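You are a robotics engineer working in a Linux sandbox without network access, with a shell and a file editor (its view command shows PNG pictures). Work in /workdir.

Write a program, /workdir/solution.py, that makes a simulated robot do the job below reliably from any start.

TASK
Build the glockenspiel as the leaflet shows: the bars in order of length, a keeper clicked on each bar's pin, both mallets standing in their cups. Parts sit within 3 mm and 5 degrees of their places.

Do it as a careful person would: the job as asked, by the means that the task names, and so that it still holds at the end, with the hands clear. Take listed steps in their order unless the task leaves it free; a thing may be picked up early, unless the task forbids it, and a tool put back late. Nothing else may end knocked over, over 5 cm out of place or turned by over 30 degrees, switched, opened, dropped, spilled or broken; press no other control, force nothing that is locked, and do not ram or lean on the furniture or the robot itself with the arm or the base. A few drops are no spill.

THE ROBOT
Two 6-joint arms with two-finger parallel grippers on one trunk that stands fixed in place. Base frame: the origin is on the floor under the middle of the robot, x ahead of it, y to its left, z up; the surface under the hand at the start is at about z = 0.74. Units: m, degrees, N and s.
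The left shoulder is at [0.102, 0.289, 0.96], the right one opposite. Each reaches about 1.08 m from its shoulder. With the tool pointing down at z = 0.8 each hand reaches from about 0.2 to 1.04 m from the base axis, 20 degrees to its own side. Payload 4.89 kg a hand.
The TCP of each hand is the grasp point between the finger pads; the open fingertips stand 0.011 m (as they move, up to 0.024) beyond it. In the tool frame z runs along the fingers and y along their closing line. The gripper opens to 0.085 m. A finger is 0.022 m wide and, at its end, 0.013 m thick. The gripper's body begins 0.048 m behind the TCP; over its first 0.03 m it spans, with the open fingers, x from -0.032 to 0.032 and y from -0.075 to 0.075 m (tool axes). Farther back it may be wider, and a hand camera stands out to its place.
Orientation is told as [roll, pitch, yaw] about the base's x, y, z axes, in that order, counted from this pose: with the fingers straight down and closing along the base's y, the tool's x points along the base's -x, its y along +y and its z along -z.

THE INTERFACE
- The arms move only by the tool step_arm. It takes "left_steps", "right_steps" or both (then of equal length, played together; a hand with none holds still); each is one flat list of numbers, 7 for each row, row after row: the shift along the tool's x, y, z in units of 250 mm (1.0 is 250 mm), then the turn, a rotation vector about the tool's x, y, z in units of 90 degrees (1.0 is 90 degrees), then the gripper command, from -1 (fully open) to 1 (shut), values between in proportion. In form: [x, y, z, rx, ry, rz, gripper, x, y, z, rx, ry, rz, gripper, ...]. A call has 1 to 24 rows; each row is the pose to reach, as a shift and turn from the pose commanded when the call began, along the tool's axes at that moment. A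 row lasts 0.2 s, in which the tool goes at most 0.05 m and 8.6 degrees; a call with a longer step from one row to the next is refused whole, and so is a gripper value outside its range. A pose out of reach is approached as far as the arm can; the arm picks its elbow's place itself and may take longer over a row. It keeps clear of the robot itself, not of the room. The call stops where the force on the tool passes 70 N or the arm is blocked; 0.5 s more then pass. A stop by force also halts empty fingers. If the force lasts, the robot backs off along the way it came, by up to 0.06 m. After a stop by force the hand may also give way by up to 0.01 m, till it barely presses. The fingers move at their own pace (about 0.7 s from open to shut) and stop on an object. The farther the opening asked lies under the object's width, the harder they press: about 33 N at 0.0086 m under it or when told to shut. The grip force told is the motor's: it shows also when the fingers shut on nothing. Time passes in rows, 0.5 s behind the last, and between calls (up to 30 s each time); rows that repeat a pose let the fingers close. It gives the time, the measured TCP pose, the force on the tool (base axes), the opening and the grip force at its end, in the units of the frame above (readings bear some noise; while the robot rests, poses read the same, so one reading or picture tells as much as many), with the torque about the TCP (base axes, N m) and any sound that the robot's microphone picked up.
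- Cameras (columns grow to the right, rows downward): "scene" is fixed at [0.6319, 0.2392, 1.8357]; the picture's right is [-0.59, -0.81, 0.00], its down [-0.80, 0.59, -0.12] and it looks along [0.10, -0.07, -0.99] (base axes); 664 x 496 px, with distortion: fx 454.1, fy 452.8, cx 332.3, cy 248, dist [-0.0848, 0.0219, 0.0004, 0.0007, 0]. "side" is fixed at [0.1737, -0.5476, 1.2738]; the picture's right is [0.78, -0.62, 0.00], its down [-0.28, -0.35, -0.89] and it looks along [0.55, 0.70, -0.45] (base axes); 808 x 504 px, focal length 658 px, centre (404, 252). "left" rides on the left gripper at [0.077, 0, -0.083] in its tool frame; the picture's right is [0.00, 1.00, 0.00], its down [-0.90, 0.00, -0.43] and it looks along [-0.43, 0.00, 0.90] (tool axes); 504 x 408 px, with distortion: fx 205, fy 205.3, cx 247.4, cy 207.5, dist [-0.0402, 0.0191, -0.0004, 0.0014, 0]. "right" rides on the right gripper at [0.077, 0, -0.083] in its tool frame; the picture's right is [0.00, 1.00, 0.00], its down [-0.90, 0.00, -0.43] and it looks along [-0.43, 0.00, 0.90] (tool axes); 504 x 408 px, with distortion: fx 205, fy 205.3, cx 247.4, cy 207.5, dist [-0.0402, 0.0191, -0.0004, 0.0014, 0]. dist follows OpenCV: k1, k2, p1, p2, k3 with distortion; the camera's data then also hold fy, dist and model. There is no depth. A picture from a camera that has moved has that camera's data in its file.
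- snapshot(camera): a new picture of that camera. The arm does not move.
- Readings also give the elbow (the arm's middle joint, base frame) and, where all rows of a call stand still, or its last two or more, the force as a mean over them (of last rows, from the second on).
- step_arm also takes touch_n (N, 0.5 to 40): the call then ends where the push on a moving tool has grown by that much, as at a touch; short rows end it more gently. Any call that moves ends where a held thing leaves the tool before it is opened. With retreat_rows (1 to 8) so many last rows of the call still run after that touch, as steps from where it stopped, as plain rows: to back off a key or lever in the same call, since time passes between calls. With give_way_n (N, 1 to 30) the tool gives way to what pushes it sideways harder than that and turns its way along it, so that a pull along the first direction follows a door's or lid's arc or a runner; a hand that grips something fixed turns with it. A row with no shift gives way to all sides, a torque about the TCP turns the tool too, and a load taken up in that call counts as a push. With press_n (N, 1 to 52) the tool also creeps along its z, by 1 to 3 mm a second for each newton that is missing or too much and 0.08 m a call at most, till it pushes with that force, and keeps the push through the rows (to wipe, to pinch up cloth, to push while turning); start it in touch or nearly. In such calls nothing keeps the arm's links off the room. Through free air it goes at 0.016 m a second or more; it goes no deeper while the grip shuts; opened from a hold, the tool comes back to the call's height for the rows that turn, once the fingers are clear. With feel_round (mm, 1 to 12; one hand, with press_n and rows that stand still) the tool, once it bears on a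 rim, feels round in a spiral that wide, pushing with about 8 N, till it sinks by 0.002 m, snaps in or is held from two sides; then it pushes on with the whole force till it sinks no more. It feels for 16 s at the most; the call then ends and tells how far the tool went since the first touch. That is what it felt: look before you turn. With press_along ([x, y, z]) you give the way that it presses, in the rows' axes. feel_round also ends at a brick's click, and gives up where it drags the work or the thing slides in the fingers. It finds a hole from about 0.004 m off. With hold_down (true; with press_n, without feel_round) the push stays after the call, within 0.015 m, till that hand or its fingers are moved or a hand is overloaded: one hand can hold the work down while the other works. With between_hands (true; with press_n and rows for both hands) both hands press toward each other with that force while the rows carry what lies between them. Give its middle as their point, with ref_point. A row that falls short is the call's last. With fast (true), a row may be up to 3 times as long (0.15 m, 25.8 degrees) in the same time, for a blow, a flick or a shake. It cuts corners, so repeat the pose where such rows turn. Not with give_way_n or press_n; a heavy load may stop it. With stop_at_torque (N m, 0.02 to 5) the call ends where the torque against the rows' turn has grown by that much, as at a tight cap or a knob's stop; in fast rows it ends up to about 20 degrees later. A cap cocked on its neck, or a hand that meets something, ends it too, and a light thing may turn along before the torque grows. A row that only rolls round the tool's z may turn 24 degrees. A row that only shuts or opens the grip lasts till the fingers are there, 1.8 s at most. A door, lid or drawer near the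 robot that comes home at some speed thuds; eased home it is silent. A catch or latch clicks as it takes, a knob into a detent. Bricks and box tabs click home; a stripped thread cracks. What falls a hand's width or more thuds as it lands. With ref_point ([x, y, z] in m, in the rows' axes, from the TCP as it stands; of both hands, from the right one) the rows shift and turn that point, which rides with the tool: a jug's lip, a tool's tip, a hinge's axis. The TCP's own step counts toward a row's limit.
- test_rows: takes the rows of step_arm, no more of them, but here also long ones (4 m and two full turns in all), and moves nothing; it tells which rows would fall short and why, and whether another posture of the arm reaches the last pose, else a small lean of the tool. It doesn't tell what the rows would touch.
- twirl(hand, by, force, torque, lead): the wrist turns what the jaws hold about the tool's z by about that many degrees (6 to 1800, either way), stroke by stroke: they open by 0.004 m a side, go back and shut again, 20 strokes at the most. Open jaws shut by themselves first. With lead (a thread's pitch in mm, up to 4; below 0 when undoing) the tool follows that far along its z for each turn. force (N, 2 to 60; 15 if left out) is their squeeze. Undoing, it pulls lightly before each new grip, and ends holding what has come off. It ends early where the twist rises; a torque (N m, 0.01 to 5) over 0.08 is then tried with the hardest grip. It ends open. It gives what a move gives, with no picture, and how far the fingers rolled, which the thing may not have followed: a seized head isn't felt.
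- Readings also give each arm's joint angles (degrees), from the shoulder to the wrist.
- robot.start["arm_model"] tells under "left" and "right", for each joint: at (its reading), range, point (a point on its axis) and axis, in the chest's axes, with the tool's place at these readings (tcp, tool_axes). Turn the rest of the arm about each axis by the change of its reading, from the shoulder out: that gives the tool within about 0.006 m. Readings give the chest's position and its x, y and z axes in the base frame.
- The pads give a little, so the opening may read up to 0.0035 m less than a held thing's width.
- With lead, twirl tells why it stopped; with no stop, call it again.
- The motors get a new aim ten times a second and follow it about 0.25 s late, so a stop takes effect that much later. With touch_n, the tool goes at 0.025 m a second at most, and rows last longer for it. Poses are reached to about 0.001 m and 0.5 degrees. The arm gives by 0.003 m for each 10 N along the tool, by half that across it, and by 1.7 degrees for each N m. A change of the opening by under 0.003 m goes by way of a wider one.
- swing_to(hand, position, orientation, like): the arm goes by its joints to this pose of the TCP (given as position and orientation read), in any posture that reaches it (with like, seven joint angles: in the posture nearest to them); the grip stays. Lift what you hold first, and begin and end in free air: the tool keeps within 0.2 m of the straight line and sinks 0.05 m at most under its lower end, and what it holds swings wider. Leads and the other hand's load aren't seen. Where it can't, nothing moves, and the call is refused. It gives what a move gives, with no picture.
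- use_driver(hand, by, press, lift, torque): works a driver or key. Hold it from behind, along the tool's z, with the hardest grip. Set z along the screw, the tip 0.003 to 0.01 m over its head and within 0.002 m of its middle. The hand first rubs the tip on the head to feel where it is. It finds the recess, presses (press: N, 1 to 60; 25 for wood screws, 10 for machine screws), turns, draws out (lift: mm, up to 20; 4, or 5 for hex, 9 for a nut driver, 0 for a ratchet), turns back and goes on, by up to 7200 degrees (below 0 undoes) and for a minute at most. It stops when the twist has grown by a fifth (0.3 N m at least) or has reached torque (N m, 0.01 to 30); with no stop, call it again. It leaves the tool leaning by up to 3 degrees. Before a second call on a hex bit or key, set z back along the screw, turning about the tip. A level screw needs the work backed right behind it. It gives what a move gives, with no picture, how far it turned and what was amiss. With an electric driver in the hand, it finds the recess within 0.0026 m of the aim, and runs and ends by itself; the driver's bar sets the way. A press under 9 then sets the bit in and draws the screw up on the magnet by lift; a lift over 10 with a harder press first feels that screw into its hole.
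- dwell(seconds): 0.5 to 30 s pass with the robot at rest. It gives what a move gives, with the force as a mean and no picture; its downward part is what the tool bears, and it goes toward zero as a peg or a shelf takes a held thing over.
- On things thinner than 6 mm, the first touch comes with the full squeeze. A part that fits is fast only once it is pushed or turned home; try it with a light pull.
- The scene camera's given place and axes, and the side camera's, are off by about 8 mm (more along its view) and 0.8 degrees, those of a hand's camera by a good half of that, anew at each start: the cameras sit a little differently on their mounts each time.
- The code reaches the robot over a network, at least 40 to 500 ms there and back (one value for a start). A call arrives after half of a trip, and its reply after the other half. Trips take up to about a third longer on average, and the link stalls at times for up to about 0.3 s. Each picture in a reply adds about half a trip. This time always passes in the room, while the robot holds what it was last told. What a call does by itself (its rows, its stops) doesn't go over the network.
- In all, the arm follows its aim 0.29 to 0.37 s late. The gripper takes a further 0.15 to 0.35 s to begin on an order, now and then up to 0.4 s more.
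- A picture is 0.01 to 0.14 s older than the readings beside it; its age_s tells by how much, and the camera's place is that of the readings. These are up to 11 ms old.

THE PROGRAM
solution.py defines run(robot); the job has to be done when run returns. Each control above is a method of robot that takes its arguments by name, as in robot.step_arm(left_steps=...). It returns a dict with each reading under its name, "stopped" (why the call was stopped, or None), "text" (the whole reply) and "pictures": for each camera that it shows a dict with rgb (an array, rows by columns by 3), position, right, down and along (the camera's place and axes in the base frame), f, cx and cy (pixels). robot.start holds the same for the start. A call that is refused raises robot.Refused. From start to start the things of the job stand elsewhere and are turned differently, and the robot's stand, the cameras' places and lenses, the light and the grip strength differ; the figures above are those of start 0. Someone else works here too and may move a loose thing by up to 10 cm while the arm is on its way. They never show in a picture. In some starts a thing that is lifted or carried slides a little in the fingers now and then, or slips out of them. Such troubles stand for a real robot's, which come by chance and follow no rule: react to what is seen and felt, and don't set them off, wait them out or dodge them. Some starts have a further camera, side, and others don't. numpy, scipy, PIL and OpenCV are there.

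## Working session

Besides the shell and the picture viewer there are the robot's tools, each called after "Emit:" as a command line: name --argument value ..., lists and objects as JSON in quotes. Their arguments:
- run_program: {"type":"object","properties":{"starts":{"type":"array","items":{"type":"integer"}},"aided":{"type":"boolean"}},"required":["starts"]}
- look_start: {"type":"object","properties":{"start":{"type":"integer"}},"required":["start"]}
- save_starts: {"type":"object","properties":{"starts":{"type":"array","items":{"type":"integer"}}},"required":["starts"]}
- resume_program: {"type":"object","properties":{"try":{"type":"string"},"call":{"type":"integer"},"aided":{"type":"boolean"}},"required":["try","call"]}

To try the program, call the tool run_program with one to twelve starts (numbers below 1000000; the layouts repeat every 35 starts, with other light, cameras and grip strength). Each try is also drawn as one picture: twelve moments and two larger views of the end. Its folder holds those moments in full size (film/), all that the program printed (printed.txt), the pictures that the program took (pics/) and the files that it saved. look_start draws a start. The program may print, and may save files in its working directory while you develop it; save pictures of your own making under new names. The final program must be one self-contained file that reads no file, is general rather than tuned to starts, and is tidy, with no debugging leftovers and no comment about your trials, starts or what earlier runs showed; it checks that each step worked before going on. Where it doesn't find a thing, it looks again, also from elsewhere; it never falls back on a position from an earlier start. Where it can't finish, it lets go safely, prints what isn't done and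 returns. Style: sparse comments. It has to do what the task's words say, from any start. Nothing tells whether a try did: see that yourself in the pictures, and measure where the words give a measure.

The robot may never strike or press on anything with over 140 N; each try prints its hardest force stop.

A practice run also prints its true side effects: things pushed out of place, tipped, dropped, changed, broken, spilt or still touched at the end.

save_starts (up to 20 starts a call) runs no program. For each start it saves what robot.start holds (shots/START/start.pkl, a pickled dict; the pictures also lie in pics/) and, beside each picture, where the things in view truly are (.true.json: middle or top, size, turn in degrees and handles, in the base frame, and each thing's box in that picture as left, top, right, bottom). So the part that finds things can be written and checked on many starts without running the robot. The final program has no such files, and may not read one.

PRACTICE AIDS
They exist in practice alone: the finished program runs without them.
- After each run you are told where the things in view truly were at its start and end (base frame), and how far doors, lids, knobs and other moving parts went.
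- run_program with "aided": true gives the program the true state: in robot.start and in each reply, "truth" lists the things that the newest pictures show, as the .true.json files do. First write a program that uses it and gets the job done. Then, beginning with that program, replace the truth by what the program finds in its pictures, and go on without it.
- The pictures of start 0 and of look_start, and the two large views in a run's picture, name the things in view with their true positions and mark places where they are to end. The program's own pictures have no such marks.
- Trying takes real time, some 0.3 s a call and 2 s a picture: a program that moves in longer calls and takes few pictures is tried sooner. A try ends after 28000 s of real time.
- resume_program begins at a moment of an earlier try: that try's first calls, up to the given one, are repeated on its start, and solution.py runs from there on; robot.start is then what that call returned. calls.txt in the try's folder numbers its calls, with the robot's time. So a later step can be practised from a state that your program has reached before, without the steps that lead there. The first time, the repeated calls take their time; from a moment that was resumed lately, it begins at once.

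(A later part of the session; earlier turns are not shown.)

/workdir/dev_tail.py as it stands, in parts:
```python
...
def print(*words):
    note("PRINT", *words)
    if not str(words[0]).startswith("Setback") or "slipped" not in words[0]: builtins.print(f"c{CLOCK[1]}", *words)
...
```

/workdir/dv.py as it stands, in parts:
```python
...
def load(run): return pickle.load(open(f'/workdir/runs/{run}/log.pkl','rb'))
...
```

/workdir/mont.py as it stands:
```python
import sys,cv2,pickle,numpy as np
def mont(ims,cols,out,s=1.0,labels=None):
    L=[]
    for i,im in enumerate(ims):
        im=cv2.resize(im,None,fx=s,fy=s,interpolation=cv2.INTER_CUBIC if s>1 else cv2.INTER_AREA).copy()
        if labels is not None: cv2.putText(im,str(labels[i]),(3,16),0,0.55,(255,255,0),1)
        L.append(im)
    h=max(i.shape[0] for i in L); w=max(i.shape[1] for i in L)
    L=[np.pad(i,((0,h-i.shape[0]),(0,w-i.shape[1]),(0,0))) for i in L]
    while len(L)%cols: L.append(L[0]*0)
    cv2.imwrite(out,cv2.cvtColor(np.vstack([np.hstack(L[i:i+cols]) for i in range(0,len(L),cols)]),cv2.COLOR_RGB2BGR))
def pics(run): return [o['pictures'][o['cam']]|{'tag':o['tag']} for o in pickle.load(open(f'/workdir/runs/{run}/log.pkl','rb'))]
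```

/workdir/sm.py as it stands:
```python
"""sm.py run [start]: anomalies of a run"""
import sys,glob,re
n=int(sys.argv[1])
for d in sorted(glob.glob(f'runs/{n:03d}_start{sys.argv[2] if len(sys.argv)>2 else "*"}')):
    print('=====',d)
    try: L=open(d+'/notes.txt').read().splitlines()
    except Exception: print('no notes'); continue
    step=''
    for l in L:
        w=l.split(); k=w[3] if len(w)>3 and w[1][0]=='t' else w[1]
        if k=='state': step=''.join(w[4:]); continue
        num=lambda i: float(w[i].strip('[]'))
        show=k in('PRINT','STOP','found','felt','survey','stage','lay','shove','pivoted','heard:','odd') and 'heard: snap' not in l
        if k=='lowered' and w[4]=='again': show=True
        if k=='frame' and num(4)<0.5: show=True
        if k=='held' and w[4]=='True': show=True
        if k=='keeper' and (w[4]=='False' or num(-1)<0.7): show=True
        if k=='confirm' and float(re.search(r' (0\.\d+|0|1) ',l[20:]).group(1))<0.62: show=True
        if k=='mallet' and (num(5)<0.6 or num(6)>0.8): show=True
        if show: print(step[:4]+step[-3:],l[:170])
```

Emit:
run_program --starts '[70,71]' --aided true

```text
start 70: the program ran to its end; ended at 1254 s after 539 calls; force stops 0; side effects: none; picture: runs/038_start70/film.png
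truly, at the start (base frame, m): glockenspiel frame middle [0.655, 0.271, 0.772], turned -90.0 degrees; red felt rail middle [0.78, 0.275, 0.767], turned -90.0 degrees; green felt rail middle [0.833, 0.275, 0.762], turned -90.0 degrees; red note bar middle [0.66, -0.079, 0.764], turned -90.0 degrees; orange note bar middle [0.66, 0.035, 0.764], turned -90.0 degrees; yellow note bar middle [0.66, -0.136, 0.764], turned -90.0 degrees; green note bar middle [0.66, -0.022, 0.764], turned -90.0 degrees; teal note bar middle [0.838, -0.022, 0.764], turned -90.0 degrees; blue note bar middle [0.838, -0.136, 0.764], turned -90.0 degrees; purple note bar middle [0.838, 0.035, 0.764], turned -90.0 degrees; white note bar middle [0.838, -0.079, 0.764], turned -90.0 degrees; mallet middle [0.741, -0.197, 0.767], turned -90.0 degrees; mallet middle [0.741, -0.247, 0.767], turned -90.0 degrees; bar keeper middle [0.878, 0.217, 0.758], turned -83.0 degrees; bar keeper middle [0.951, 0.413, 0.746], turned -105.0 degrees; bar keeper middle [0.874, 0.13, 0.758], turned 109.0 degrees
truly, at the end (base frame, m): glockenspiel frame middle [0.655, 0.271, 0.772], turned -90.0 degrees; red felt rail middle [0.695, 0.289, 0.797], turned -93.0 degrees; green felt rail middle [0.616, 0.289, 0.792], turned -87.0 degrees; red note bar middle [0.655, 0.404, 0.799], turned -89.0 degrees; orange note bar middle [0.655, 0.371, 0.799], turned -90.0 degrees; yellow note bar middle [0.655, 0.339, 0.799], turned -90.0 degrees; green note bar middle [0.655, 0.305, 0.799], turned -89.0 degrees; teal note bar middle [0.655, 0.273, 0.799], turned -90.0 degrees; blue note bar middle [0.655, 0.239, 0.799], turned -90.0 degrees; purple note bar middle [0.654, 0.207, 0.799], turned -90.0 degrees; white note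 bar middle [0.655, 0.175, 0.799], turned -90.0 degrees; mallet middle [0.684, 0.108, 0.862], turned -63.0 degrees; mallet middle [0.625, 0.109, 0.862], turned -63.0 degrees; bar keeper middle [0.698, 0.339, 0.81], turned 7.0 degrees; bar keeper middle [0.692, 0.24, 0.81], turned -18.0 degrees; bar keeper middle [0.7, 0.372, 0.81], turned -127.0 degrees
c539 The glockenspiel is built.

start 71: the program ran to its end; ended at 21938 s after 10440 calls; force stops 0; side effects: gl frame on the floor; gl pin rail on the floor; gl guide rail on the floor; gl bar0 on the floor; gl bar1 on the floor; gl bar2 on the floor; picture: runs/038_start71/film.png
truly, at the start (base frame, m): glockenspiel frame middle [0.655, 0.171, 0.772], turned -90.0 degrees; red felt rail middle [0.78, 0.175, 0.767], turned -90.0 degrees; green felt rail middle [0.833, 0.175, 0.762], turned -90.0 degrees; red note bar middle [0.66, -0.179, 0.764], turned -90.0 degrees; orange note bar middle [0.66, -0.065, 0.764], turned -90.0 degrees; yellow note bar middle [0.66, -0.236, 0.764], turned -90.0 degrees; green note bar middle [0.66, -0.122, 0.764], turned -90.0 degrees; teal note bar middle [0.838, -0.122, 0.764], turned -90.0 degrees; blue note bar middle [0.838, -0.236, 0.764], turned -90.0 degrees; purple note bar middle [0.838, -0.065, 0.764], turned -90.0 degrees; white note bar middle [0.838, -0.179, 0.764], turned -90.0 degrees; mallet middle [0.741, -0.297, 0.767], turned -90.0 degrees; mallet middle [0.741, -0.347, 0.767], turned -90.0 degrees; bar keeper middle [0.904, 0.271, 0.758], turned -87.0 degrees; bar keeper middle [0.927, 0.063, 0.746], turned 88.0 degrees; bar keeper middle [0.744, 0.143, 0.758], turned 70.0 degrees
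truly, at the end (base frame, m): glockenspiel frame middle [0.502, 0.321, 0.028], turned -60.0 degrees; red felt rail middle [0.406, 0.259, 0.021], turned -60.0 degrees; green felt rail middle [0.528, 0.357, 0.011], turned -63.0 degrees; red note bar middle [0.388, 0.37, 0.003], turned -58.0 degrees; orange note bar middle [0.41, 0.335, 0.013], turned -86.0 degrees; yellow note bar middle [0.402, 0.332, 0.003], turned -50.0 degrees; green note bar middle [0.421, 0.279, 0.003], turned -61.0 degrees; teal note bar middle [0.448, 0.265, 0.013], turned -58.0 degrees; blue note bar middle [0.457, 0.233, 0.003], turned -56.0 degrees; purple note bar middle [0.468, 0.197, 0.003], turned -59.0 degrees; white note bar middle [0.757, 0.061, 0.755], turned -86.0 degrees; mallet middle [0.452, 0.201, 0.017], turned -154.0 degrees; mallet middle [0.16, 0.212, 0.009], turned 67.0 degrees; bar keeper middle [0.323, 0.259, 0.006], turned 79.0 degrees; bar keeper middle [0.867, 0.436, 0.006], turned 13.0 degrees; bar keeper middle [0.79, 0.116, 0.758], turned 57.0 degrees
een.
c8988 Setback: the red bar is not to be seen.
c9031 Setback: the red bar is not to be seen.
c9083 Setback: the red bar is not to be seen.
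c9126 Setback: the red bar is not to be seen.
c9178 Setback: the red bar is not to be seen.
c9229 Setback: the red bar is not to be seen.
c9280 Setback: the red bar is not to be seen.
c9331 Setback: the red bar is not to be seen.
c9374 Setback: the red bar is not to be seen.
c9424 Setback: the red bar is not to be seen.
c9475 Setback: the red bar is not to be seen.
c9518 Setback: the orange bar is not to be seen.
c9554 Setback: the orange bar is not to be seen.
c9590 Setback: the orange bar is not to be seen.
c9626 Setback: the orange bar is not to be seen.
c9668 Setback: the orange bar is not to be seen.
c9710 Setback: the orange bar is not to be seen.
c9746 Setback: the orange bar is not to be seen.
c9795 Setback: the orange bar is not to be seen.
c9836 Setback: the orange bar is not to be seen.
c9872 Setback: the orange bar is not to be seen.
c9914 Setback: the orange bar is not to be seen.
c9962 Setback: the yellow bar is not to be seen.
c10004 Setback: the yellow bar is not to be seen.
c10054 Setback: the yellow bar is not to be seen.
c10095 Setback: the yellow bar is not to be seen.
c10137 Setback: the yellow bar is not to be seen.
c10187 Setback: the yellow bar is not to be seen.
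c10222 Setback: the yellow bar is not to be seen.
c10272 Setback: the yellow bar is not to be seen.
c10321 Setback: the yellow bar is not to be seen.
c10356 Setback: the yellow bar is not to be seen.
c10398 Setback: the yellow bar is not to be seen.
~~~~~~^^^^^^^^^^^^^
  File "solution.py", line 1995, in landed
    self.find(part)
    ~~~~~~~~~^^^^^^
  File "solution.py", line 1777, in find
    if not room.locate(part, views, region, loose):
           ~~~~~~~~~~~^^^^^^^^^^^^^^^^^^^^^^^^^^^^
  File "solution.py", line 1083, in locate
    return self.choose(part, options, views, loose)
           ~~~~~~~~~~~^^^^^^^^^^^^^^^^^^^^^^^^^^^^^
  File "solution.py", line 1068, in choose
    fit = best_fit(shape, part.slid(part.turned(rough, turn)), good, spread, searches=[reaches])
  File "solution.py", line 615, in best_fit
    fits = [Fit(shape, start, views, spread, reaches, hiding) for start in starts for reaches in searches]
            ~~~^^^^^^^^^^^^^^^^^^^^^^^^^^^^^^^^^^^^^^^^^^^^^^
  File "solution.py", line 602, in __init__
    weights = np.concatenate([m.weight for m in matches])
ValueError: need at least one array to concatenate
```

```bash
cd /workdir; python3 sm.py 38 70 | cut -c1-200 | head -60; python3 sm.py 38 71 | cut -c1-200 | head -70
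```

```text
===== runs/038_start70
 c37 t89 v17 survey [] 8
moun[1] c52 t125 v20 odd JOLT 6 -5 2 <[655.3 288.5 752. ] [-0.1  0.   0. ]>
moun[1] c59 STOP stopped in row 11 (left hand): the held thing left the tool; the commanded pose is now the
moun[1] c59 t142 v21 PRINT Setback: the green rail slipped out.
moun[1] c71 t171 v27 found green rail 0 <[766.4 274.1 752. ] [91.  0.  0.]> 0.8814 
moun[1] c79 t190 v29 frame 0.1342 280 [ 0.32  1.21 -0.73]
moun[1] c91 t219 v35 found frame 0 <[655.2 288.8 752. ] [0.1 0.  0. ]> 0.774 
lay_[1] c119 t274 v42 odd JOLT 3 2 0.5 <[655.1 288.8 752.1] [-0.  0.  0.]>
lay_[3] c148 t330 v49 odd JOLT -5 16 -2 <[655.5 289.2 752.2] [0. 0. 0.]>
lay_[3] c156 t347 v51 frame 0.2206 495 [-0.09  0.87 -0.67]
lay_[3] c186 t426 v65 found red bar 1 <[654.3 403.  802. ] [1.4 0.  0. ]> 0.646 [0.5802 nan 0 nan]
lay_[3] c187 STOP stopped in row 7 (left hand): the held thing left the tool; the commanded pose is now the 
lay_[3] c187 t430 v65 PRINT Setback: the green bar slipped out.
lay_[3] c193 t445 v68 found green bar 0 <[648.2 398.1 807.5] [66.9  0.   0. ]> 0.9086 [0.5432 nan 0.4383 nan]
lay_[6] c237 t534 v77 odd JOLT 0 33 0 <[654.5 289.6 752.9] [-0.  0.  0.]>
lay_[6] c244 STOP stopped in row 10 (right hand): the held thing left the tool; the commanded pose is now th
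lay_[6] c244 t549 v78 PRINT Setback: the purple bar slipped out.
lay_[6] c257 t582 v84 found purple bar 0 <[795.7  80.  768.8] [5.9 9.3 4.2]> 0.9784 [0.8025 nan 0 nan]
lay_[6] c265 t601 v86 frame 0.2495 355 [-1.06 -0.44 -0.56]
lay_[6] c271 t617 v89 found red bar 0 <[654.5 403.2 802.1] [1.4 0.  0. ]> 0.9168 [0.5309 nan 0 nan]
clic[0] c317 t720 v100 felt [ 1.36 -1.35 -1.94] stopped in row 2 (left hand): it sank and bears again, or is held from two sides; the commanded pose is now the measured one
clic[1] c330 STOP stopped in row 12 (left hand): the held thing left the tool; the commanded pose is now the
clic[1] c330 t749 v103 PRINT Setback: the keeper slipped out.
clic[1] c334 t758 v105 keeper False <[762.6 284.3 758. ] [0. 0. 0.]> [[0.03 90 0] [0.02 90 -179] [0.02 90 -89] [0.02 90 136]] 0.03069
clic[2] c352 t795 v109 odd JOLT 4 7 1 <[655.3 288.6 752.8] [-0.3  0.   0. ]>
clic[2] c364 t822 v113 frame 0.2181 426 [-2.31 -0.94  0.4 ]
clic[2] c370 t836 v116 found red bar 0 <[655.3 402.7 802.2] [0.7 0.  0. ]> 0.9179 [0.5679 nan 0 nan]
clic[5] c409 t927 v125 odd JOLT -25 30 4 <[655.5 288.7 752.8] [-0.2  0.   0. ]>
clic[5] c421 t955 v129 frame 0.1398 464 [ 1.47  0.15 -0.43]
clic[5] c427 t969 v132 found red bar 0 <[655.4 402.4 802.3] [0.6 0.  0. ]> 0.9606 [0.6173 nan 0 nan]
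clic[5] c433 t985 v133 felt [-0.59  0.31 -5.43] stopped in row 2 (left hand): it sank and bears again, or is held from two sides; the commanded pose is now the measured one
clic[7] c470 t1070 v141 felt [ 0.31 -0.18 -2.14] stopped in row 2 (left hand): it sank and bears again, or is held from two sides; the commanded pose is now the measured one
stan[0] c476 t1081 v143 odd JOLT 5 -6 1 <[655.4 288.5 752.5] [-0.1  0.   0. ]>
stan[0] c486 t1105 v145 frame 0.2371 491 [-0.19 -0.35  1.11]
stan[0] c493 t1127 v148 found red bar 0 <[655.6 402.5 802.1] [0.6 0.  0. ]> 0.9585 [0.5926 nan 0 nan]
stan[0] c502 t1152 v149 lowered again 0.001522 [3.1 0.1 4. ]
stan[1] c504 t1157 v149 odd JOLT -4 8 2 <[655.5 288.6 753. ] [-0.4  0.   0. ]>
stan[1] c513 t1177 v151 frame 0.482 559 [ 2.31 -2.4   0.62]
stan[1] c520 t1198 v154 found red bar 0 <[655.3 402.4 802.1] [0.5 0.  0. ]> 0.9535 [0.5926 nan 0 nan]
stan[1] c528 t1220 v155 lowered again 0.02773 [0.6 0.8 1.4]
stan[1] c529 t1230 v155 felt [ 2.44  1.1  -0.47] stopped in row 2 (right hand): it sank and bears again, or is held from two sides; the commanded pose is now the measured one
inspt[] c539 t1253 v158 PRINT The glockenspiel is built.
===== runs/038_start71
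 c37 t77 v17 survey [[green rail 1.37]] 8
moun[1] c51 t109 v20 odd JOLT 6 -5 2 <[653.9 190.1 752.1] [-0.1  0.   0. ]>
moun[1] c53 t115 v21 PRINT Setback: the green rail is not where it was.
moun[1] c65 t138 v27 found green rail 0 <[869.6 230.7 752. ] [-92.2   0.    0. ]> 0.9278 
moun[1] c73 t154 v29 frame 0.138 283 [-0.81 -0.62 -0.4 ]
moun[1] c85 t179 v35 found frame 0 <[654.  190.1 752. ] [-0.  0.  0.]> 0.8334 
lay_[1] c112 t225 v42 odd JOLT 3 2 0.5 <[654.  190.2 752.2] [-0.1  0.   0. ]>
lay_[1] c120 t239 v44 frame 0.4774 283 [-0.72 -0.41 -2.62]
lay_[1] c132 t267 v50 found red bar 0 <[653.5 305.5 796.5] [-178.8    0.    -0. ]v> 0.7243 [nan nan 0.06173 nan]
lay_[1] c134 t273 v51 frame 0.1972 119 [ 0.56  1.18 -1.3 ]
lay_[1] c194 t411 v79 found red bar 2 <[703.7 166.6 752.1] [101.4 -47.8  73. ]v> 0.5 [nan nan nan nan]
lay_[1] c196 t416 v80 frame 0.09388 279 [-0.09 -0.3  -0.1 ]
lay_[1] c208 t440 v86 found red bar 0 <[653.5 305.3 802.2] [1. 0. 0.]> 0.8858 [0.6173 nan 0 nan]
lay_[3] c233 t479 v91 odd JOLT -5 16 -2 <[653.9 190.6 752.3] [-0.1  0.   0. ]>
lay_[3] c241 t494 v93 frame 0.1995 513 [-0.43  0.1  -1.25]
lay_[3] c247 t509 v96 found red bar 0 <[653.5 305.4 802.1] [0.9 0.  0. ]> 0.7362 [0.642 nan 0 nan]
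lay_[6] c283 t569 v104 odd JOLT 0 33 0 <[654.1 190.5 753. ] [-0.1  0.   0. ]>
lay_[6] c291 t583 v106 frame 0.339 528 [ 0.67 -0.45  0.26]
lay_[6] c299 t603 v109 found red bar 0 <[653.6 305.6 802.2] [1. 0. 0.]> 0.8929 [0.5679 nan 0 nan]
clic[2] c358 t717 v124 odd JOLT 4 7 1 <[653.9 190.4 752.9] [0.1 0.  0. ]>
clic[2] c362 t726 v126 stage left 39.1 <[926.5  63.1 768.3] [ -0. -10.   0.]v> <[814.8 115.  781.1] [-0.  0.  0.]v>
clic[2] c376 t755 v129 stage left 18.6 <[819.2 116.9 780.3] [180. -10.   0.]v> <[810.8 133.  775.1] [90. 61. -0.]v>
clic[2] c400 t813 v134 frame 0.2695 421 [-3.24  0.31 -0.19]
clic[2] c406 t824 v137 found red bar 0 <[653.6 305.6 802. ] [1.1 0.  0. ]> 0.9336 [0.5556 nan 0 nan]
clic[5] c445 t900 v146 odd JOLT -25 30 4 <[653.5 190.6 752.8] [0.1 0.  0. ]>
clic[5] c457 t924 v150 frame 0.1148 495 [-0.1   0.11  0.18]
clic[5] c463 t936 v153 found red bar 0 <[653.5 305.6 802.3] [1.1 0.  0. ]> 0.9502 [0.6049 nan 0.006173 nan]
clic[6] c475 t965 v156 keeper False <[716.8 290.2 758. ] [0. 0. 0.]> [[0.4 135 90] [0.36 90 -44] [0.33 90 135] [0.29 135 -133]] 0.5
stan[0] c513 t1043 v166 odd JOLT 5 -6 1 <[653.9 190.3 752.5] [-0.1  0.   0. ]>
stan[0] c523 t1063 v168 frame 0.2066 530 [ 0.03 -0.61  0.63]
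stan[0] c529 t1076 v171 found red bar 0 <[653.8 305.1 802.2] [1.1 0.  0. ]> 0.8707 [0.6543 nan 0 nan]
stan[0] c536 t1091 v172 lowered again 0.0006256 [3.9 3.5 0.5]
stan[1] c538 t1095 v172 odd JOLT -4 8 2 <[654.2 188.6 753.5] [-0.3  0.   0. ]>
stan[1] c547 t1113 v174 frame 0.3761 418 [ 1.49 -1.08 -1.34]
stan[1] c553 t1128 v177 found red bar 0 <[653.7 305.4 802.2] [1.2 0.  0. ]> 0.7549 [0.6667 nan 0 nan]
stan[1] c556 t1137 v178 frame 0.3829 353 [-0.38 -1.79 -0.88]
stan[1] c562 t1151 v181 found red bar 0 <[653.7 305.2 802.3] [1.2 0.  0. ]> 0.825 [0.6667 nan 0 nan]
stan[1] c565 t1160 v182 frame 0.3621 343 [-1.   -1.69 -0.33]
stan[1] c571 t1174 v185 found red bar 0 <[653.7 305.3 802.1] [1.2 0.  0. ]> 0.8037 [0.716 nan 0 nan]
stan[1] c574 t1183 v186 frame 0.3166 358 [-0.94  0.23 -1.28]
stan[1] c580 t1198 v189 found red bar 0 <[653.8 305.6 802.2] [1.1 0.  0. ]> 0.8239 [0.6914 nan 0 nan]
stan[1] c580 t1198 v189 PRINT Setback: the mallet does not come to rest over its place.
stan[1] c583 t1206 v190 frame 0.3242 402 [ 2.5  -0.99 -1.05]
stan[1] c590 t1226 v193 found red bar 0 <[653.5 305.3 801.9] [0.9 0.  0. ]> 0.9231 [0.5802 nan 0 nan]
stan[1] c594 t1239 v194 held True [[0.5937 0.3104 32 [-0.01 -0.02  0.02] [ 0.   -0.   -0.01]] [0.7273 0.5032 30 [-1.93  0.16 -1.89] [-0.02  0.78  0.06]]]
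stan[1] c594 t1239 v194 frame 0.3551 121 [0.04 0.39 0.58]
stan[1] c601 t1258 v197 found red bar 0 <[653.7 305.4 802. ] [0.8 0.  0. ]> 0.9303 [0.5926 nan 0 nan]
stan[1] c605 t1272 v198 frame 0 19 [-0.   -0.02 -0.02]
stan[1] c608 t1276 v198 lowered again 0.05092 [ 0.  -1.2 -0.2]
stan[1] c609 t1294 v198 felt [ -4.3  -40.67  45.92] None
stan[1] c610 t1295 v198 PRINT Setback: the mallet does not go on.
stan[1] c611 heard: pop, pop, pop
stan[1] c612 heard: pop
stan[1] c621 t1323 v200 mallet 1 0.1548 3.386 [ 2.56  1.48 -0.31]
stan[1] c627 t1334 v203 found mallet 0 <[864.1 210.7 758. ] [-89.9  -1.6   0. ]> 0.9218 
stan[1] c636 heard: pop, pop
stan[1] c637 t1362 v205 frame 0.06567 2 [-0.   -0.07 -0.02]
stan[1] c640 t1366 v205 lowered again 0.05523 [ 0.9 -0.4  3.2]
stan[1] c641 t1376 v205 felt [-10.59 -25.4   50.03] stopped in row 2 (right hand): it sank and bears again, or is held from two sides; the commanded pose is now the measured one
stan[1] c642 heard: thud
stan[1] c642 t1377 v205 PRINT Setback: the mallet does not go on.
stan[1] c645 heard: pop, thud
stan[1] c646 heard: thud, thud, thud, thud
stan[1] c651 t1396 v207 mallet 1 0 0 [0. 0. 0.]
stan[1] c693 t1479 v226 PRINT Setback: the mallet is not to be seen.
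stan[1] c697 t1487 v228 mallet 1 0 0 [0. 0. 0.]
stan[1] c733 t1560 v244 PRINT Setback: the mallet is not to be seen.
stan[1] c737 t1568 v246 mallet 1 0 0 [0. 0. 0.]
stan[1] c780 t1658 v265 PRINT Setback: the mallet is not to be seen.Traceback (most recent call last):
  File "/workdir/sm.py", line 20, in <module>
    if show: print(step[:4]+step[-3:],l[:170])
             ~~~~~^^^^^^^^^^^^^^^^^^^^^^^^^^^^
BrokenPipeError: [Errno 32] Broken pipe
```

View /workdir/runs/038_start71/film.png

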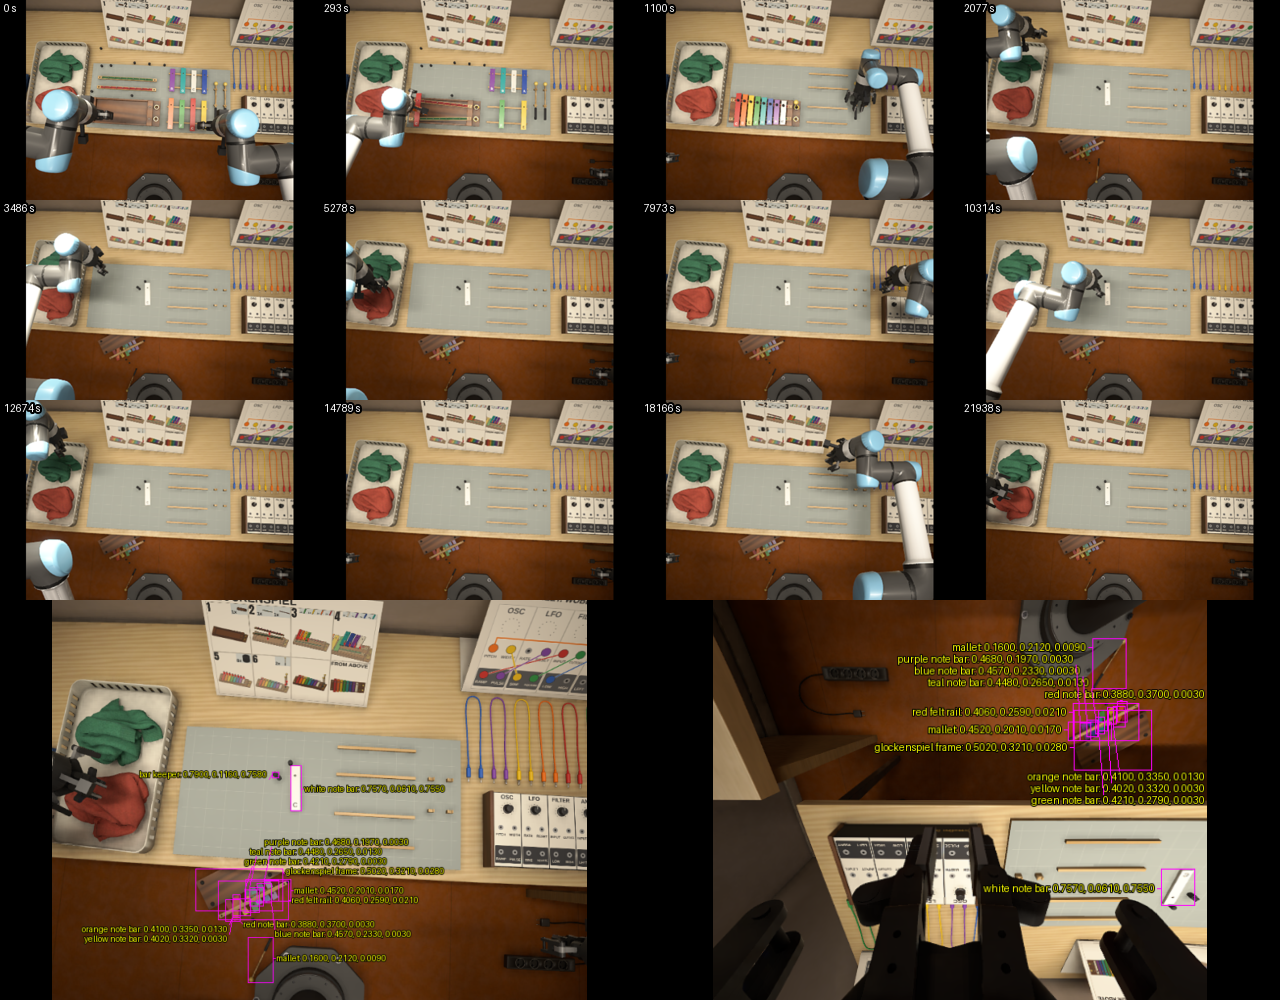

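```bash
cd /workdir && grep -nE "^c(5[3-9][0-9]|6[0-4][0-9]) " runs/038_start71/notes.txt | cut -c1-210 | sed -n '1,70p' | grep -v "held False"; grep -E "^ *(59[0-9]|60[0-9]|61[0-3])\b" runs/038_start71/calls.txt | cut -c1-200; ls runs/038_start71/pics | sed -n '196,204p'; ls -la runs/038_start71/log.pkl
```

```text
244:c532 t1084 v172 frame 0.7265 541 [-0.13 -1.76  0.69]
245:c534 t1087 v172 steady [ 0.51  0.21 30.83]
246:c535 t1089 v172 lowered 0.01283 [ 0.3  1.7 -0.8]
247:c536 t1091 v172 lowered again 0.0006256 [3.9 3.5 0.5]
248:c538 t1095 v172 state stand_mallet [1]
249:c538 t1095 v172 odd JOLT -4 8 2 <[654.2 188.6 753.5] [-0.3  0.   0. ]>
250:c538 t1095 v172 plan mallet right 5.667 <[57.7  0.  12.7] [ 0. 45.  0.]v>
251:c540 t1100 v173 pre mallet 0.8852 <[-0.6  0.   0. ] [0. 0. 0.]>
252:c543 t1104 v173 took 0.0117 <[-0.6  0.   0. ] [0.  0.1 0. ]>
254:c547 t1113 v174 frame 0.3761 418 [ 1.49 -1.08 -1.34]
255:c553 t1128 v177 found red bar 0 <[653.7 305.4 802.2] [1.2 0.  0. ]> 0.7549 [0.6667 nan 0 nan]
257:c556 t1137 v178 frame 0.3829 353 [-0.38 -1.79 -0.88]
258:c562 t1151 v181 found red bar 0 <[653.7 305.2 802.3] [1.2 0.  0. ]> 0.825 [0.6667 nan 0 nan]
260:c565 t1160 v182 frame 0.3621 343 [-1.   -1.69 -0.33]
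261:c571 t1174 v185 found red bar 0 <[653.7 305.3 802.1] [1.2 0.  0. ]> 0.8037 [0.716 nan 0 nan]
263:c574 t1183 v186 frame 0.3166 358 [-0.94  0.23 -1.28]
264:c580 t1198 v189 found red bar 0 <[653.8 305.6 802.2] [1.1 0.  0. ]> 0.8239 [0.6914 nan 0 nan]
265:c580 t1198 v189 PRINT Setback: the mallet does not come to rest over its place.
266:c580 t1198 v189 state stand_mallet [1]
268:c583 t1206 v190 frame 0.3242 402 [ 2.5  -0.99 -1.05]
269:c590 t1226 v193 found red bar 0 <[653.5 305.3 801.9] [0.9 0.  0. ]> 0.9231 [0.5802 nan 0 nan]
270:c594 t1239 v194 held True [[0.5937 0.3104 32 [-0.01 -0.02  0.02] [ 0.   -0.   -0.01]] [0.7273 0.5032 30 [-1.93  0.16 -1.89] [-0.02  0.78  0.06]]]
271:c594 t1239 v194 frame 0.3551 121 [0.04 0.39 0.58]
272:c601 t1258 v197 found red bar 0 <[653.7 305.4 802. ] [0.8 0.  0. ]> 0.9303 [0.5926 nan 0 nan]
274:c605 t1272 v198 frame 0 19 [-0.   -0.02 -0.02]
275:c606 t1273 v198 steady [ -4.7  -44.27  53.42]
276:c607 t1275 v198 lowered 0.05322 [-0.4  0.3  0.4]
277:c608 t1276 v198 lowered again 0.05092 [ 0.  -1.2 -0.2]
278:c609 t1294 v198 felt [ -4.3  -40.67  45.92] None
279:c610 t1295 v198 PRINT Setback: the mallet does not go on.
280:c611 heard: pop, pop, pop
281:c612 heard: pop
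282:c613 t1305 v198 set down [-0.46  0.66 -0.22] [-0.5  1.3  1.6]
283:c615 t1309 v198 state stand_mallet [1]
284:c621 t1323 v200 mallet 1 0.1548 3.386 [ 2.56  1.48 -0.31]
285:c627 t1334 v203 found mallet 0 <[864.1 210.7 758. ] [-89.9  -1.6   0. ]> 0.9218 
286:c627 t1334 v203 plan mallet right 15.87 <[73.2  0.  19. ] [ 0. 52.  0.]v>
287:c630 t1345 v204 pre mallet 0.8308 <[-0.4  0.4  0. ] [0.2 0.  0. ]>
288:c633 t1350 v204 took 0.0117 <[-1.7  0.   0.8] [0.  0.4 0. ]>
289:c636 heard: pop, pop
291:c637 t1362 v205 frame 0.06567 2 [-0.   -0.07 -0.02]
292:c638 t1363 v205 steady [ -8.49 -31.9   56.83]
293:c639 t1364 v205 lowered 0.05793 [0.1 0.9 2.2]
294:c640 t1366 v205 lowered again 0.05523 [ 0.9 -0.4  3.2]
295:c641 heard: snap, thud
296:c641 t1376 v205 felt [-10.59 -25.4   50.03] stopped in row 2 (right hand): it sank and bears again, or is held from two sides; the commanded pose is now the measured one
297:c642 heard: thud
298:c642 t1377 v205 PRINT Setback: the mallet does not go on.
299:c645 heard: pop, thud
300:c645 t1382 v205 state stand_mallet [1]
301:c646 heard: thud, thud, thud, thud
590 1226.1 s snapshot
591 1230.4 s step_arm
592 1236.1 s step_arm
593 1238.8 s step_arm
594 1239.1 s snapshot
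595 1244.6 s step_arm
596 1247.7 s step_arm
597 1247.8 s snapshot
598 1252.0 s step_arm
599 1252.2 s snapshot
600 1258.0 s step_arm
601 1258.2 s snapshot
602 1262.5 s step_arm
603 1268.2 s step_arm
604 1271.5 s step_arm
605 1271.7 s snapshot
606 1273.2 s step_arm
607 1274.6 s step_arm
608 1276.2 s step_arm
609 1293.5 s step_arm
610 1294.7 s step_arm
611 1300.7 s step_arm
612 1303.9 s step_arm
613 1305.3 s step_arm
10125_right.png
10128_left.json
10128_left.png
1012_right.json
1012_right.png
10130_left.json
10130_left.png
10132_left.json
10132_left.png
-rw-r--r-- 1 agent agent 1392058281 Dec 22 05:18 runs/038_start71/log.pkl
```

```bash
cd /workdir && rm runs/038_start71/log.pkl; ls runs/038_start71/pics | grep -E "^(547|583|594|597|599|601|605|606|61[0-9]|637)_.*png"; python3 - <<'EOF'
import cv2,glob,numpy as np
from mont import mont
ims=[]
for c in (547,556,583,594,597,599,601,605,637):
    f=glob.glob(f'runs/038_start71/pics/{c}_*.png')
    if f: im=cv2.imread(f[0])[...,::-1].copy(); cv2.putText(im,str(c),(5,25),0,0.8,(255,255,0),2); ims.append(im)
mont(ims,3,'my/m.png',1)
EOF
```

```text
605_right.png
612_right.png
614_right.png
616_right.png
618_right.png
637_right.png
```

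View /workdir/my/m.png

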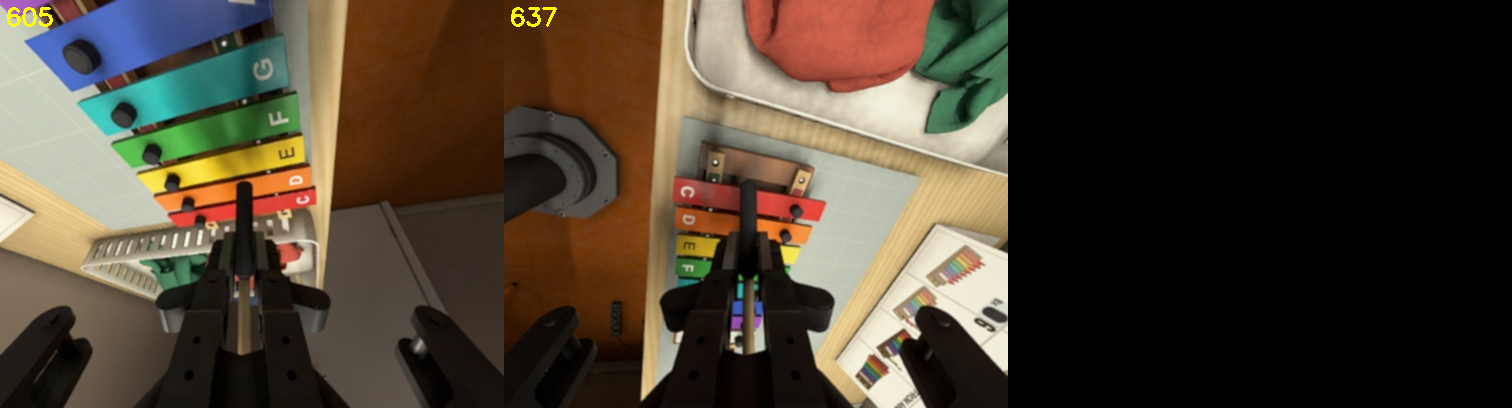

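```bash
cd /workdir && ls runs/038_start71/pics | grep png | sort -n | awk -F_ '$1>520 && $1<650' | tr '\n' ' '; python3 - <<'EOF'
import json,glob,pickle,numpy as np
np.set_printoptions(precision=3,suppress=True)
for f in sorted(glob.glob('runs/038_start71/pics/[56][0-9][0-9]_*.json')):
    c=int(f.split('/')[-1].split('_')[0])
    if 540<c<640:
        j=json.load(open(f)); print(f.split('/')[-1],np.array(j['position']),np.array(j['along']),np.array(j['right']))
st,S=pickle.load(open('runs/038_start71/states.pkl','rb'))
for c in (538,613,615,621,627):
    if c in S: print(c,[(t[0],np.array(t[1][0]),round(np.degrees(np.arctan2(t[1][1][1][0],t[1][1][0][0])),1)) for t in S[c]['things'] if t[0] in('frame','red bar','white bar')])
EOF
sed -n '596,616p' runs/038_start71/calls.txt
```

```text
525_left.png 528_left.png 530_left.png 533_left.png 535_left.png 542_left.png 548_left.png 550_left.png 552_left.png 559_left.png 566_left.png 568_left.png 571_right.png 578_right.png 580_right.png 582_right.png 584_right.png 587_right.png 596_right.png 603_right.png 605_right.png 607_right.png 609_right.png 612_right.png 614_right.png 616_right.png 618_right.png 622_right.png 624_right.png 626_right.png 628_right.png 631_right.png 633_right.png 635_right.png 637_right.png 640_right.png 643_left.png 646_left.png 648_left.png 542_left.json [0.688 0.007 0.899] [ 0.001  0.718 -0.696] [-1.     0.003  0.001]
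548_left.json [0.924 0.283 0.884] [ 0.531  0.429 -0.731] [-0.749  0.64  -0.169]
550_left.json [0.942 0.39  0.853] [ 0.53  -0.458 -0.713] [0.752 0.643 0.147]
552_left.json [0.937 0.407 0.867] [ 0.412 -0.412 -0.813] [0.708 0.707 0.001]
559_left.json [ 0.686 -0.018  0.914] [-0.002  0.582 -0.814] [-1.    -0.001  0.001]
566_left.json [0.611 0.12  0.998] [ 0.349 -0.004 -0.937] [-0.002  1.    -0.005]
568_left.json [0.611 0.261 0.997] [ 0.349  0.003 -0.937] [-0.002  1.     0.002]
571_right.json [ 0.703 -0.347  0.923] [-0.335 -0.001 -0.942] [-0.     1.    -0.001]
578_right.json [ 0.58  -0.051  0.858] [ 0.848  0.411 -0.334] [-0.436  0.9    0.   ]
580_right.json [0.607 0.119 0.935] [ 0.204  0.779 -0.593] [-0.966  0.259  0.008]
582_right.json [0.622 0.178 0.982] [ 0.262  0.464 -0.847] [-0.095  0.885  0.455]
584_right.json [0.595 0.368 0.997] [ 0.258 -0.393 -0.882] [0.955 0.244 0.171]
587_right.json [ 0.572 -0.042  0.859] [ 0.855  0.394 -0.337] [-0.418  0.909  0.003]
596_right.json [ 0.7   -0.298  0.925] [-0.337 -0.    -0.942] [ 0.003  1.    -0.001]
603_right.json [ 0.547 -0.081  0.86 ] [ 0.587  0.737 -0.336] [-0.782  0.623  0.   ]
605_right.json [0.598 0.13  0.935] [ 0.21   0.777 -0.593] [-0.965  0.262  0.001]
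607_right.json [0.613 0.188 0.981] [ 0.262  0.466 -0.845] [-0.098  0.884  0.457]
609_right.json [0.585 0.38  0.997] [ 0.254 -0.393 -0.883] [0.955 0.246 0.165]
612_right.json [ 0.543 -0.078  0.859] [ 0.612  0.714 -0.341] [-0.758  0.652  0.004]
614_right.json [0.604 0.129 0.936] [ 0.21   0.778 -0.592] [-0.965  0.263  0.003]
616_right.json [0.62  0.184 0.982] [ 0.263  0.468 -0.844] [-0.097  0.883  0.459]
618_right.json [0.593 0.377 0.997] [ 0.258 -0.395 -0.882] [0.955 0.246 0.169]
622_right.json [ 0.544 -0.069  0.859] [ 0.616  0.712 -0.338] [-0.756  0.654  0.   ]
624_right.json [0.605 0.129 0.935] [ 0.209  0.776 -0.596] [-0.966  0.259 -0.002]
626_right.json [0.621 0.187 0.981] [ 0.262  0.468 -0.844] [-0.093  0.883  0.461]
628_right.json [0.593 0.379 0.996] [ 0.256 -0.394 -0.883] [0.955 0.244 0.168]
631_right.json [ 0.543 -0.053  0.858] [ 0.625  0.702 -0.341] [-0.746  0.666  0.003]
633_right.json [0.605 0.134 0.936] [ 0.21   0.776 -0.595] [-0.965  0.263  0.002]
635_right.json [0.621 0.191 0.982] [ 0.262  0.467 -0.845] [-0.098  0.884  0.458]
637_right.json [0.594 0.384 0.997] [ 0.253 -0.393 -0.884] [0.956 0.244 0.165]
538 [('frame', array([0.65 , 0.197, 0.753]), np.float64(1.7)), ('red bar', array([0.646, 0.31 , 0.803]), np.float64(2.8)), ('white bar', array([0.652, 0.081, 0.803]), np.float64(2.2))]
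615 [('frame', array([0.656, 0.274, 0.753]), np.float64(-4.0)), ('red bar', array([0.655, 0.305, 0.776]), np.float64(-3.5)), ('white bar', array([0.656, 0.242, 0.776]), np.float64(-3.8))]
621 [('frame', array([0.656, 0.274, 0.753]), np.float64(-4.0)), ('red bar', array([0.655, 0.305, 0.776]), np.float64(-3.5)), ('white bar', array([0.656, 0.242, 0.776]), np.float64(-3.8))]
627 [('frame', array([0.656, 0.274, 0.753]), np.float64(-4.0)), ('red bar', array([0.655, 0.305, 0.776]), np.float64(-3.5)), ('white bar', array([0.656, 0.242, 0.776]), np.float64(-3.8))]
596 1247.7 s step_arm
597 1247.8 s snapshot
598 1252.0 s step_arm
599 1252.2 s snapshot
600 1258.0 s step_arm
601 1258.2 s snapshot
602 1262.5 s step_arm
603 1268.2 s step_arm
604 1271.5 s step_arm
605 1271.7 s snapshot
606 1273.2 s step_arm
607 1274.6 s step_arm
608 1276.2 s step_arm
609 1293.5 s step_arm
610 1294.7 s step_arm
611 1300.7 s step_arm
612 1303.9 s step_arm
613 1305.3 s step_arm
614 1307.3 s step_arm
615 1308.9 s step_arm
616 1314.6 s step_arm
```

```bash
cd /workdir && python3 - <<'EOF'
import glob,pickle,numpy as np
for d in ['runs/038_start71','runs/038_start70']+sorted(glob.glob('runs/03[12]_start*')):
    st,S=pickle.load(open(d+'/states.pkl','rb')); out=[]
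    for c in sorted(S):
        if c>640 and '71' in d: break
        R=np.array(S[c]['things'][3][1][1]) if S[c]['things'][3][1] else np.eye(3)
        out.append((c,np.abs(R.T@R-np.eye(3)).max()))
    n=sum(' frame ' in l for l in open(d+'/notes.txt').read().splitlines()[:330] if 'found' not in l)
    print(d,n,[f'{c}:{e:.0e}' for c,e in (out[::len(out)//8]+out[-1:] if '038' in d else out[-1:])])
EOF
```

```text
runs/038_start71 42 ['18:0e+00', '94:3e-14', '235:4e-11', '310:8e-09', '358:4e-07', '417:1e-06', '470:7e-05', '513:2e-03', '630:9e-01']
runs/038_start70 34 ['18:0e+00', '73:5e-15', '148:1e-11', '226:1e-10', '294:5e-09', '334:2e-08', '383:5e-07', '439:2e-05', '504:6e-03', '539:5e-02']
runs/031_start14 26 ['379:1e-08']
runs/031_start15 27 ['394:1e-07']
runs/031_start18 27 ['464:1e-07']
runs/031_start21 27 ['407:9e-08']
runs/031_start23 26 ['421:3e-08']
runs/031_start28 26 ['378:5e-08']
runs/031_start30 26 ['388:5e-08']
runs/031_start31 26 ['422:3e-08']
runs/031_start33 25 ['1051:2e-08']
runs/031_start46 27 ['406:4e-10']
runs/031_start48 26 ['451:3e-08']
runs/032_start33 26 ['998:6e-07']
runs/032_start70 28 ['417:1e-07']
runs/032_start71 26 ['395:3e-08']
runs/032_start72 26 ['361:4e-08']
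runs/032_start73 26 ['363:4e-08']
runs/032_start76 27 ['375:8e-08']
runs/032_start77 26 ['362:1e-08']
runs/032_start78 26 ['367:3e-08']
runs/032_start79 27 ['382:3e-08']
runs/032_start86 27 ['406:6e-08']
runs/032_start87 28 ['922:2e-07']
runs/032_start97 26 ['393:4e-08']
```

```bash
cd /workdir; python3 - <<'EOF'
import glob,re,numpy as np
fr=[];st=[];T=[]
for d in sorted(glob.glob('runs/03[012]_start*')+glob.glob('runs/029_start*')):
    try: L=open(d+'/notes.txt').read().splitlines()
    except: continue
    step=''
    for l in L:
        w=l.split()
        if len(w)>4 and w[3]=='state': step=w[4]
        if len(w)>5 and w[3]=='frame': fr.append((int(w[5]),float(w[4]),step,d[5:]))
        if len(w)>4 and w[3]=='steady':
            v=np.array(l.split('[')[1].strip(']').split(),float); st.append((round(np.hypot(*v[:2]),1),v[2],step,d[5:]))
    T.append((int(L[-1].split()[1][1:]),sum('Setback' in l for l in L),sum('not to be seen' in l for l in L),'built' in L[-1],d[5:]))
print(sorted(fr)[:6]); print(sorted(fr,key=lambda f:f[1])[:8]); print(sorted(st)[-6:])
for s in ('mount_rail','lay_bar','click_keeper','stand_mallet'):
    z=sorted(x[1] for x in st if x[2]==s); print(s,z[:2],np.median(z),z[-4:])
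print(sorted(T)[-12:])
EOF
```

```text
[(100, 0.7955, 'mount_rail', '031_start18'), (103, 0.934, 'mount_rail', '031_start14'), (105, 0.8056, 'mount_rail', '029_start53'), (106, 0.9174, 'mount_rail', '029_start20'), (106, 0.9174, 'mount_rail', '031_start30'), (123, 0.8664, 'mount_rail', '029_start26')]
[(437, 0.4467, 'stand_mallet', '032_start33'), (433, 0.4497, 'stand_mallet', '032_start33'), (426, 0.4764, 'stand_mallet', '032_start33'), (456, 0.6222, 'click_keeper', '032_start79'), (464, 0.623, 'stand_mallet', '032_start86'), (477, 0.6234, 'click_keeper', '029_start48'), (398, 0.628, 'stand_mallet', '032_start33'), (504, 0.6313, 'click_keeper', '032_start79')]
[(np.float64(1.0), np.float64(17.43), 'lay_bar', '032_start33'), (np.float64(1.1), np.float64(8.21), 'click_keeper', '032_start79'), (np.float64(1.1), np.float64(8.74), 'click_keeper', '032_start70'), (np.float64(1.1), np.float64(11.64), 'mount_rail', '029_start22'), (np.float64(1.1), np.float64(12.14), 'mount_rail', '032_start33'), (np.float64(1.1), np.float64(17.69), 'lay_bar', '029_start26')]
mount_rail [np.float64(10.56), np.float64(10.78)] 11.46 [np.float64(12.14), np.float64(12.21), np.float64(12.25), np.float64(12.66)]
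lay_bar [np.float64(15.49), np.float64(15.51)] 17.005000000000003 [np.float64(18.52), np.float64(18.69), np.float64(18.81), np.float64(18.93)]
click_keeper [np.float64(6.78), np.float64(7.14)] 8.524999999999999 [np.float64(9.49), np.float64(9.52), np.float64(9.61), np.float64(9.65)]
stand_mallet [np.float64(29.36), np.float64(29.6)] 30.92 [np.float64(31.84), np.float64(32.06), np.float64(32.07), np.float64(32.08)]
[(922, 2, 0, True, '031_start48'), (938, 2, 0, True, '032_start70'), (1005, 1, 0, True, '029_start22'), (1006, 12, 0, False, '029_start46'), (1021, 14, 0, False, '029_start48'), (1045, 1, 0, True, '031_start18'), (1126, 3, 0, True, '029_start53'), (1230, 14, 0, False, '029_start21'), (1286, 17, 0, False, '029_start23'), (2097, 12, 0, False, '032_start87'), (2123, 24, 0, False, '032_start33'), (2379, 18, 0, False, '031_start33')]
```

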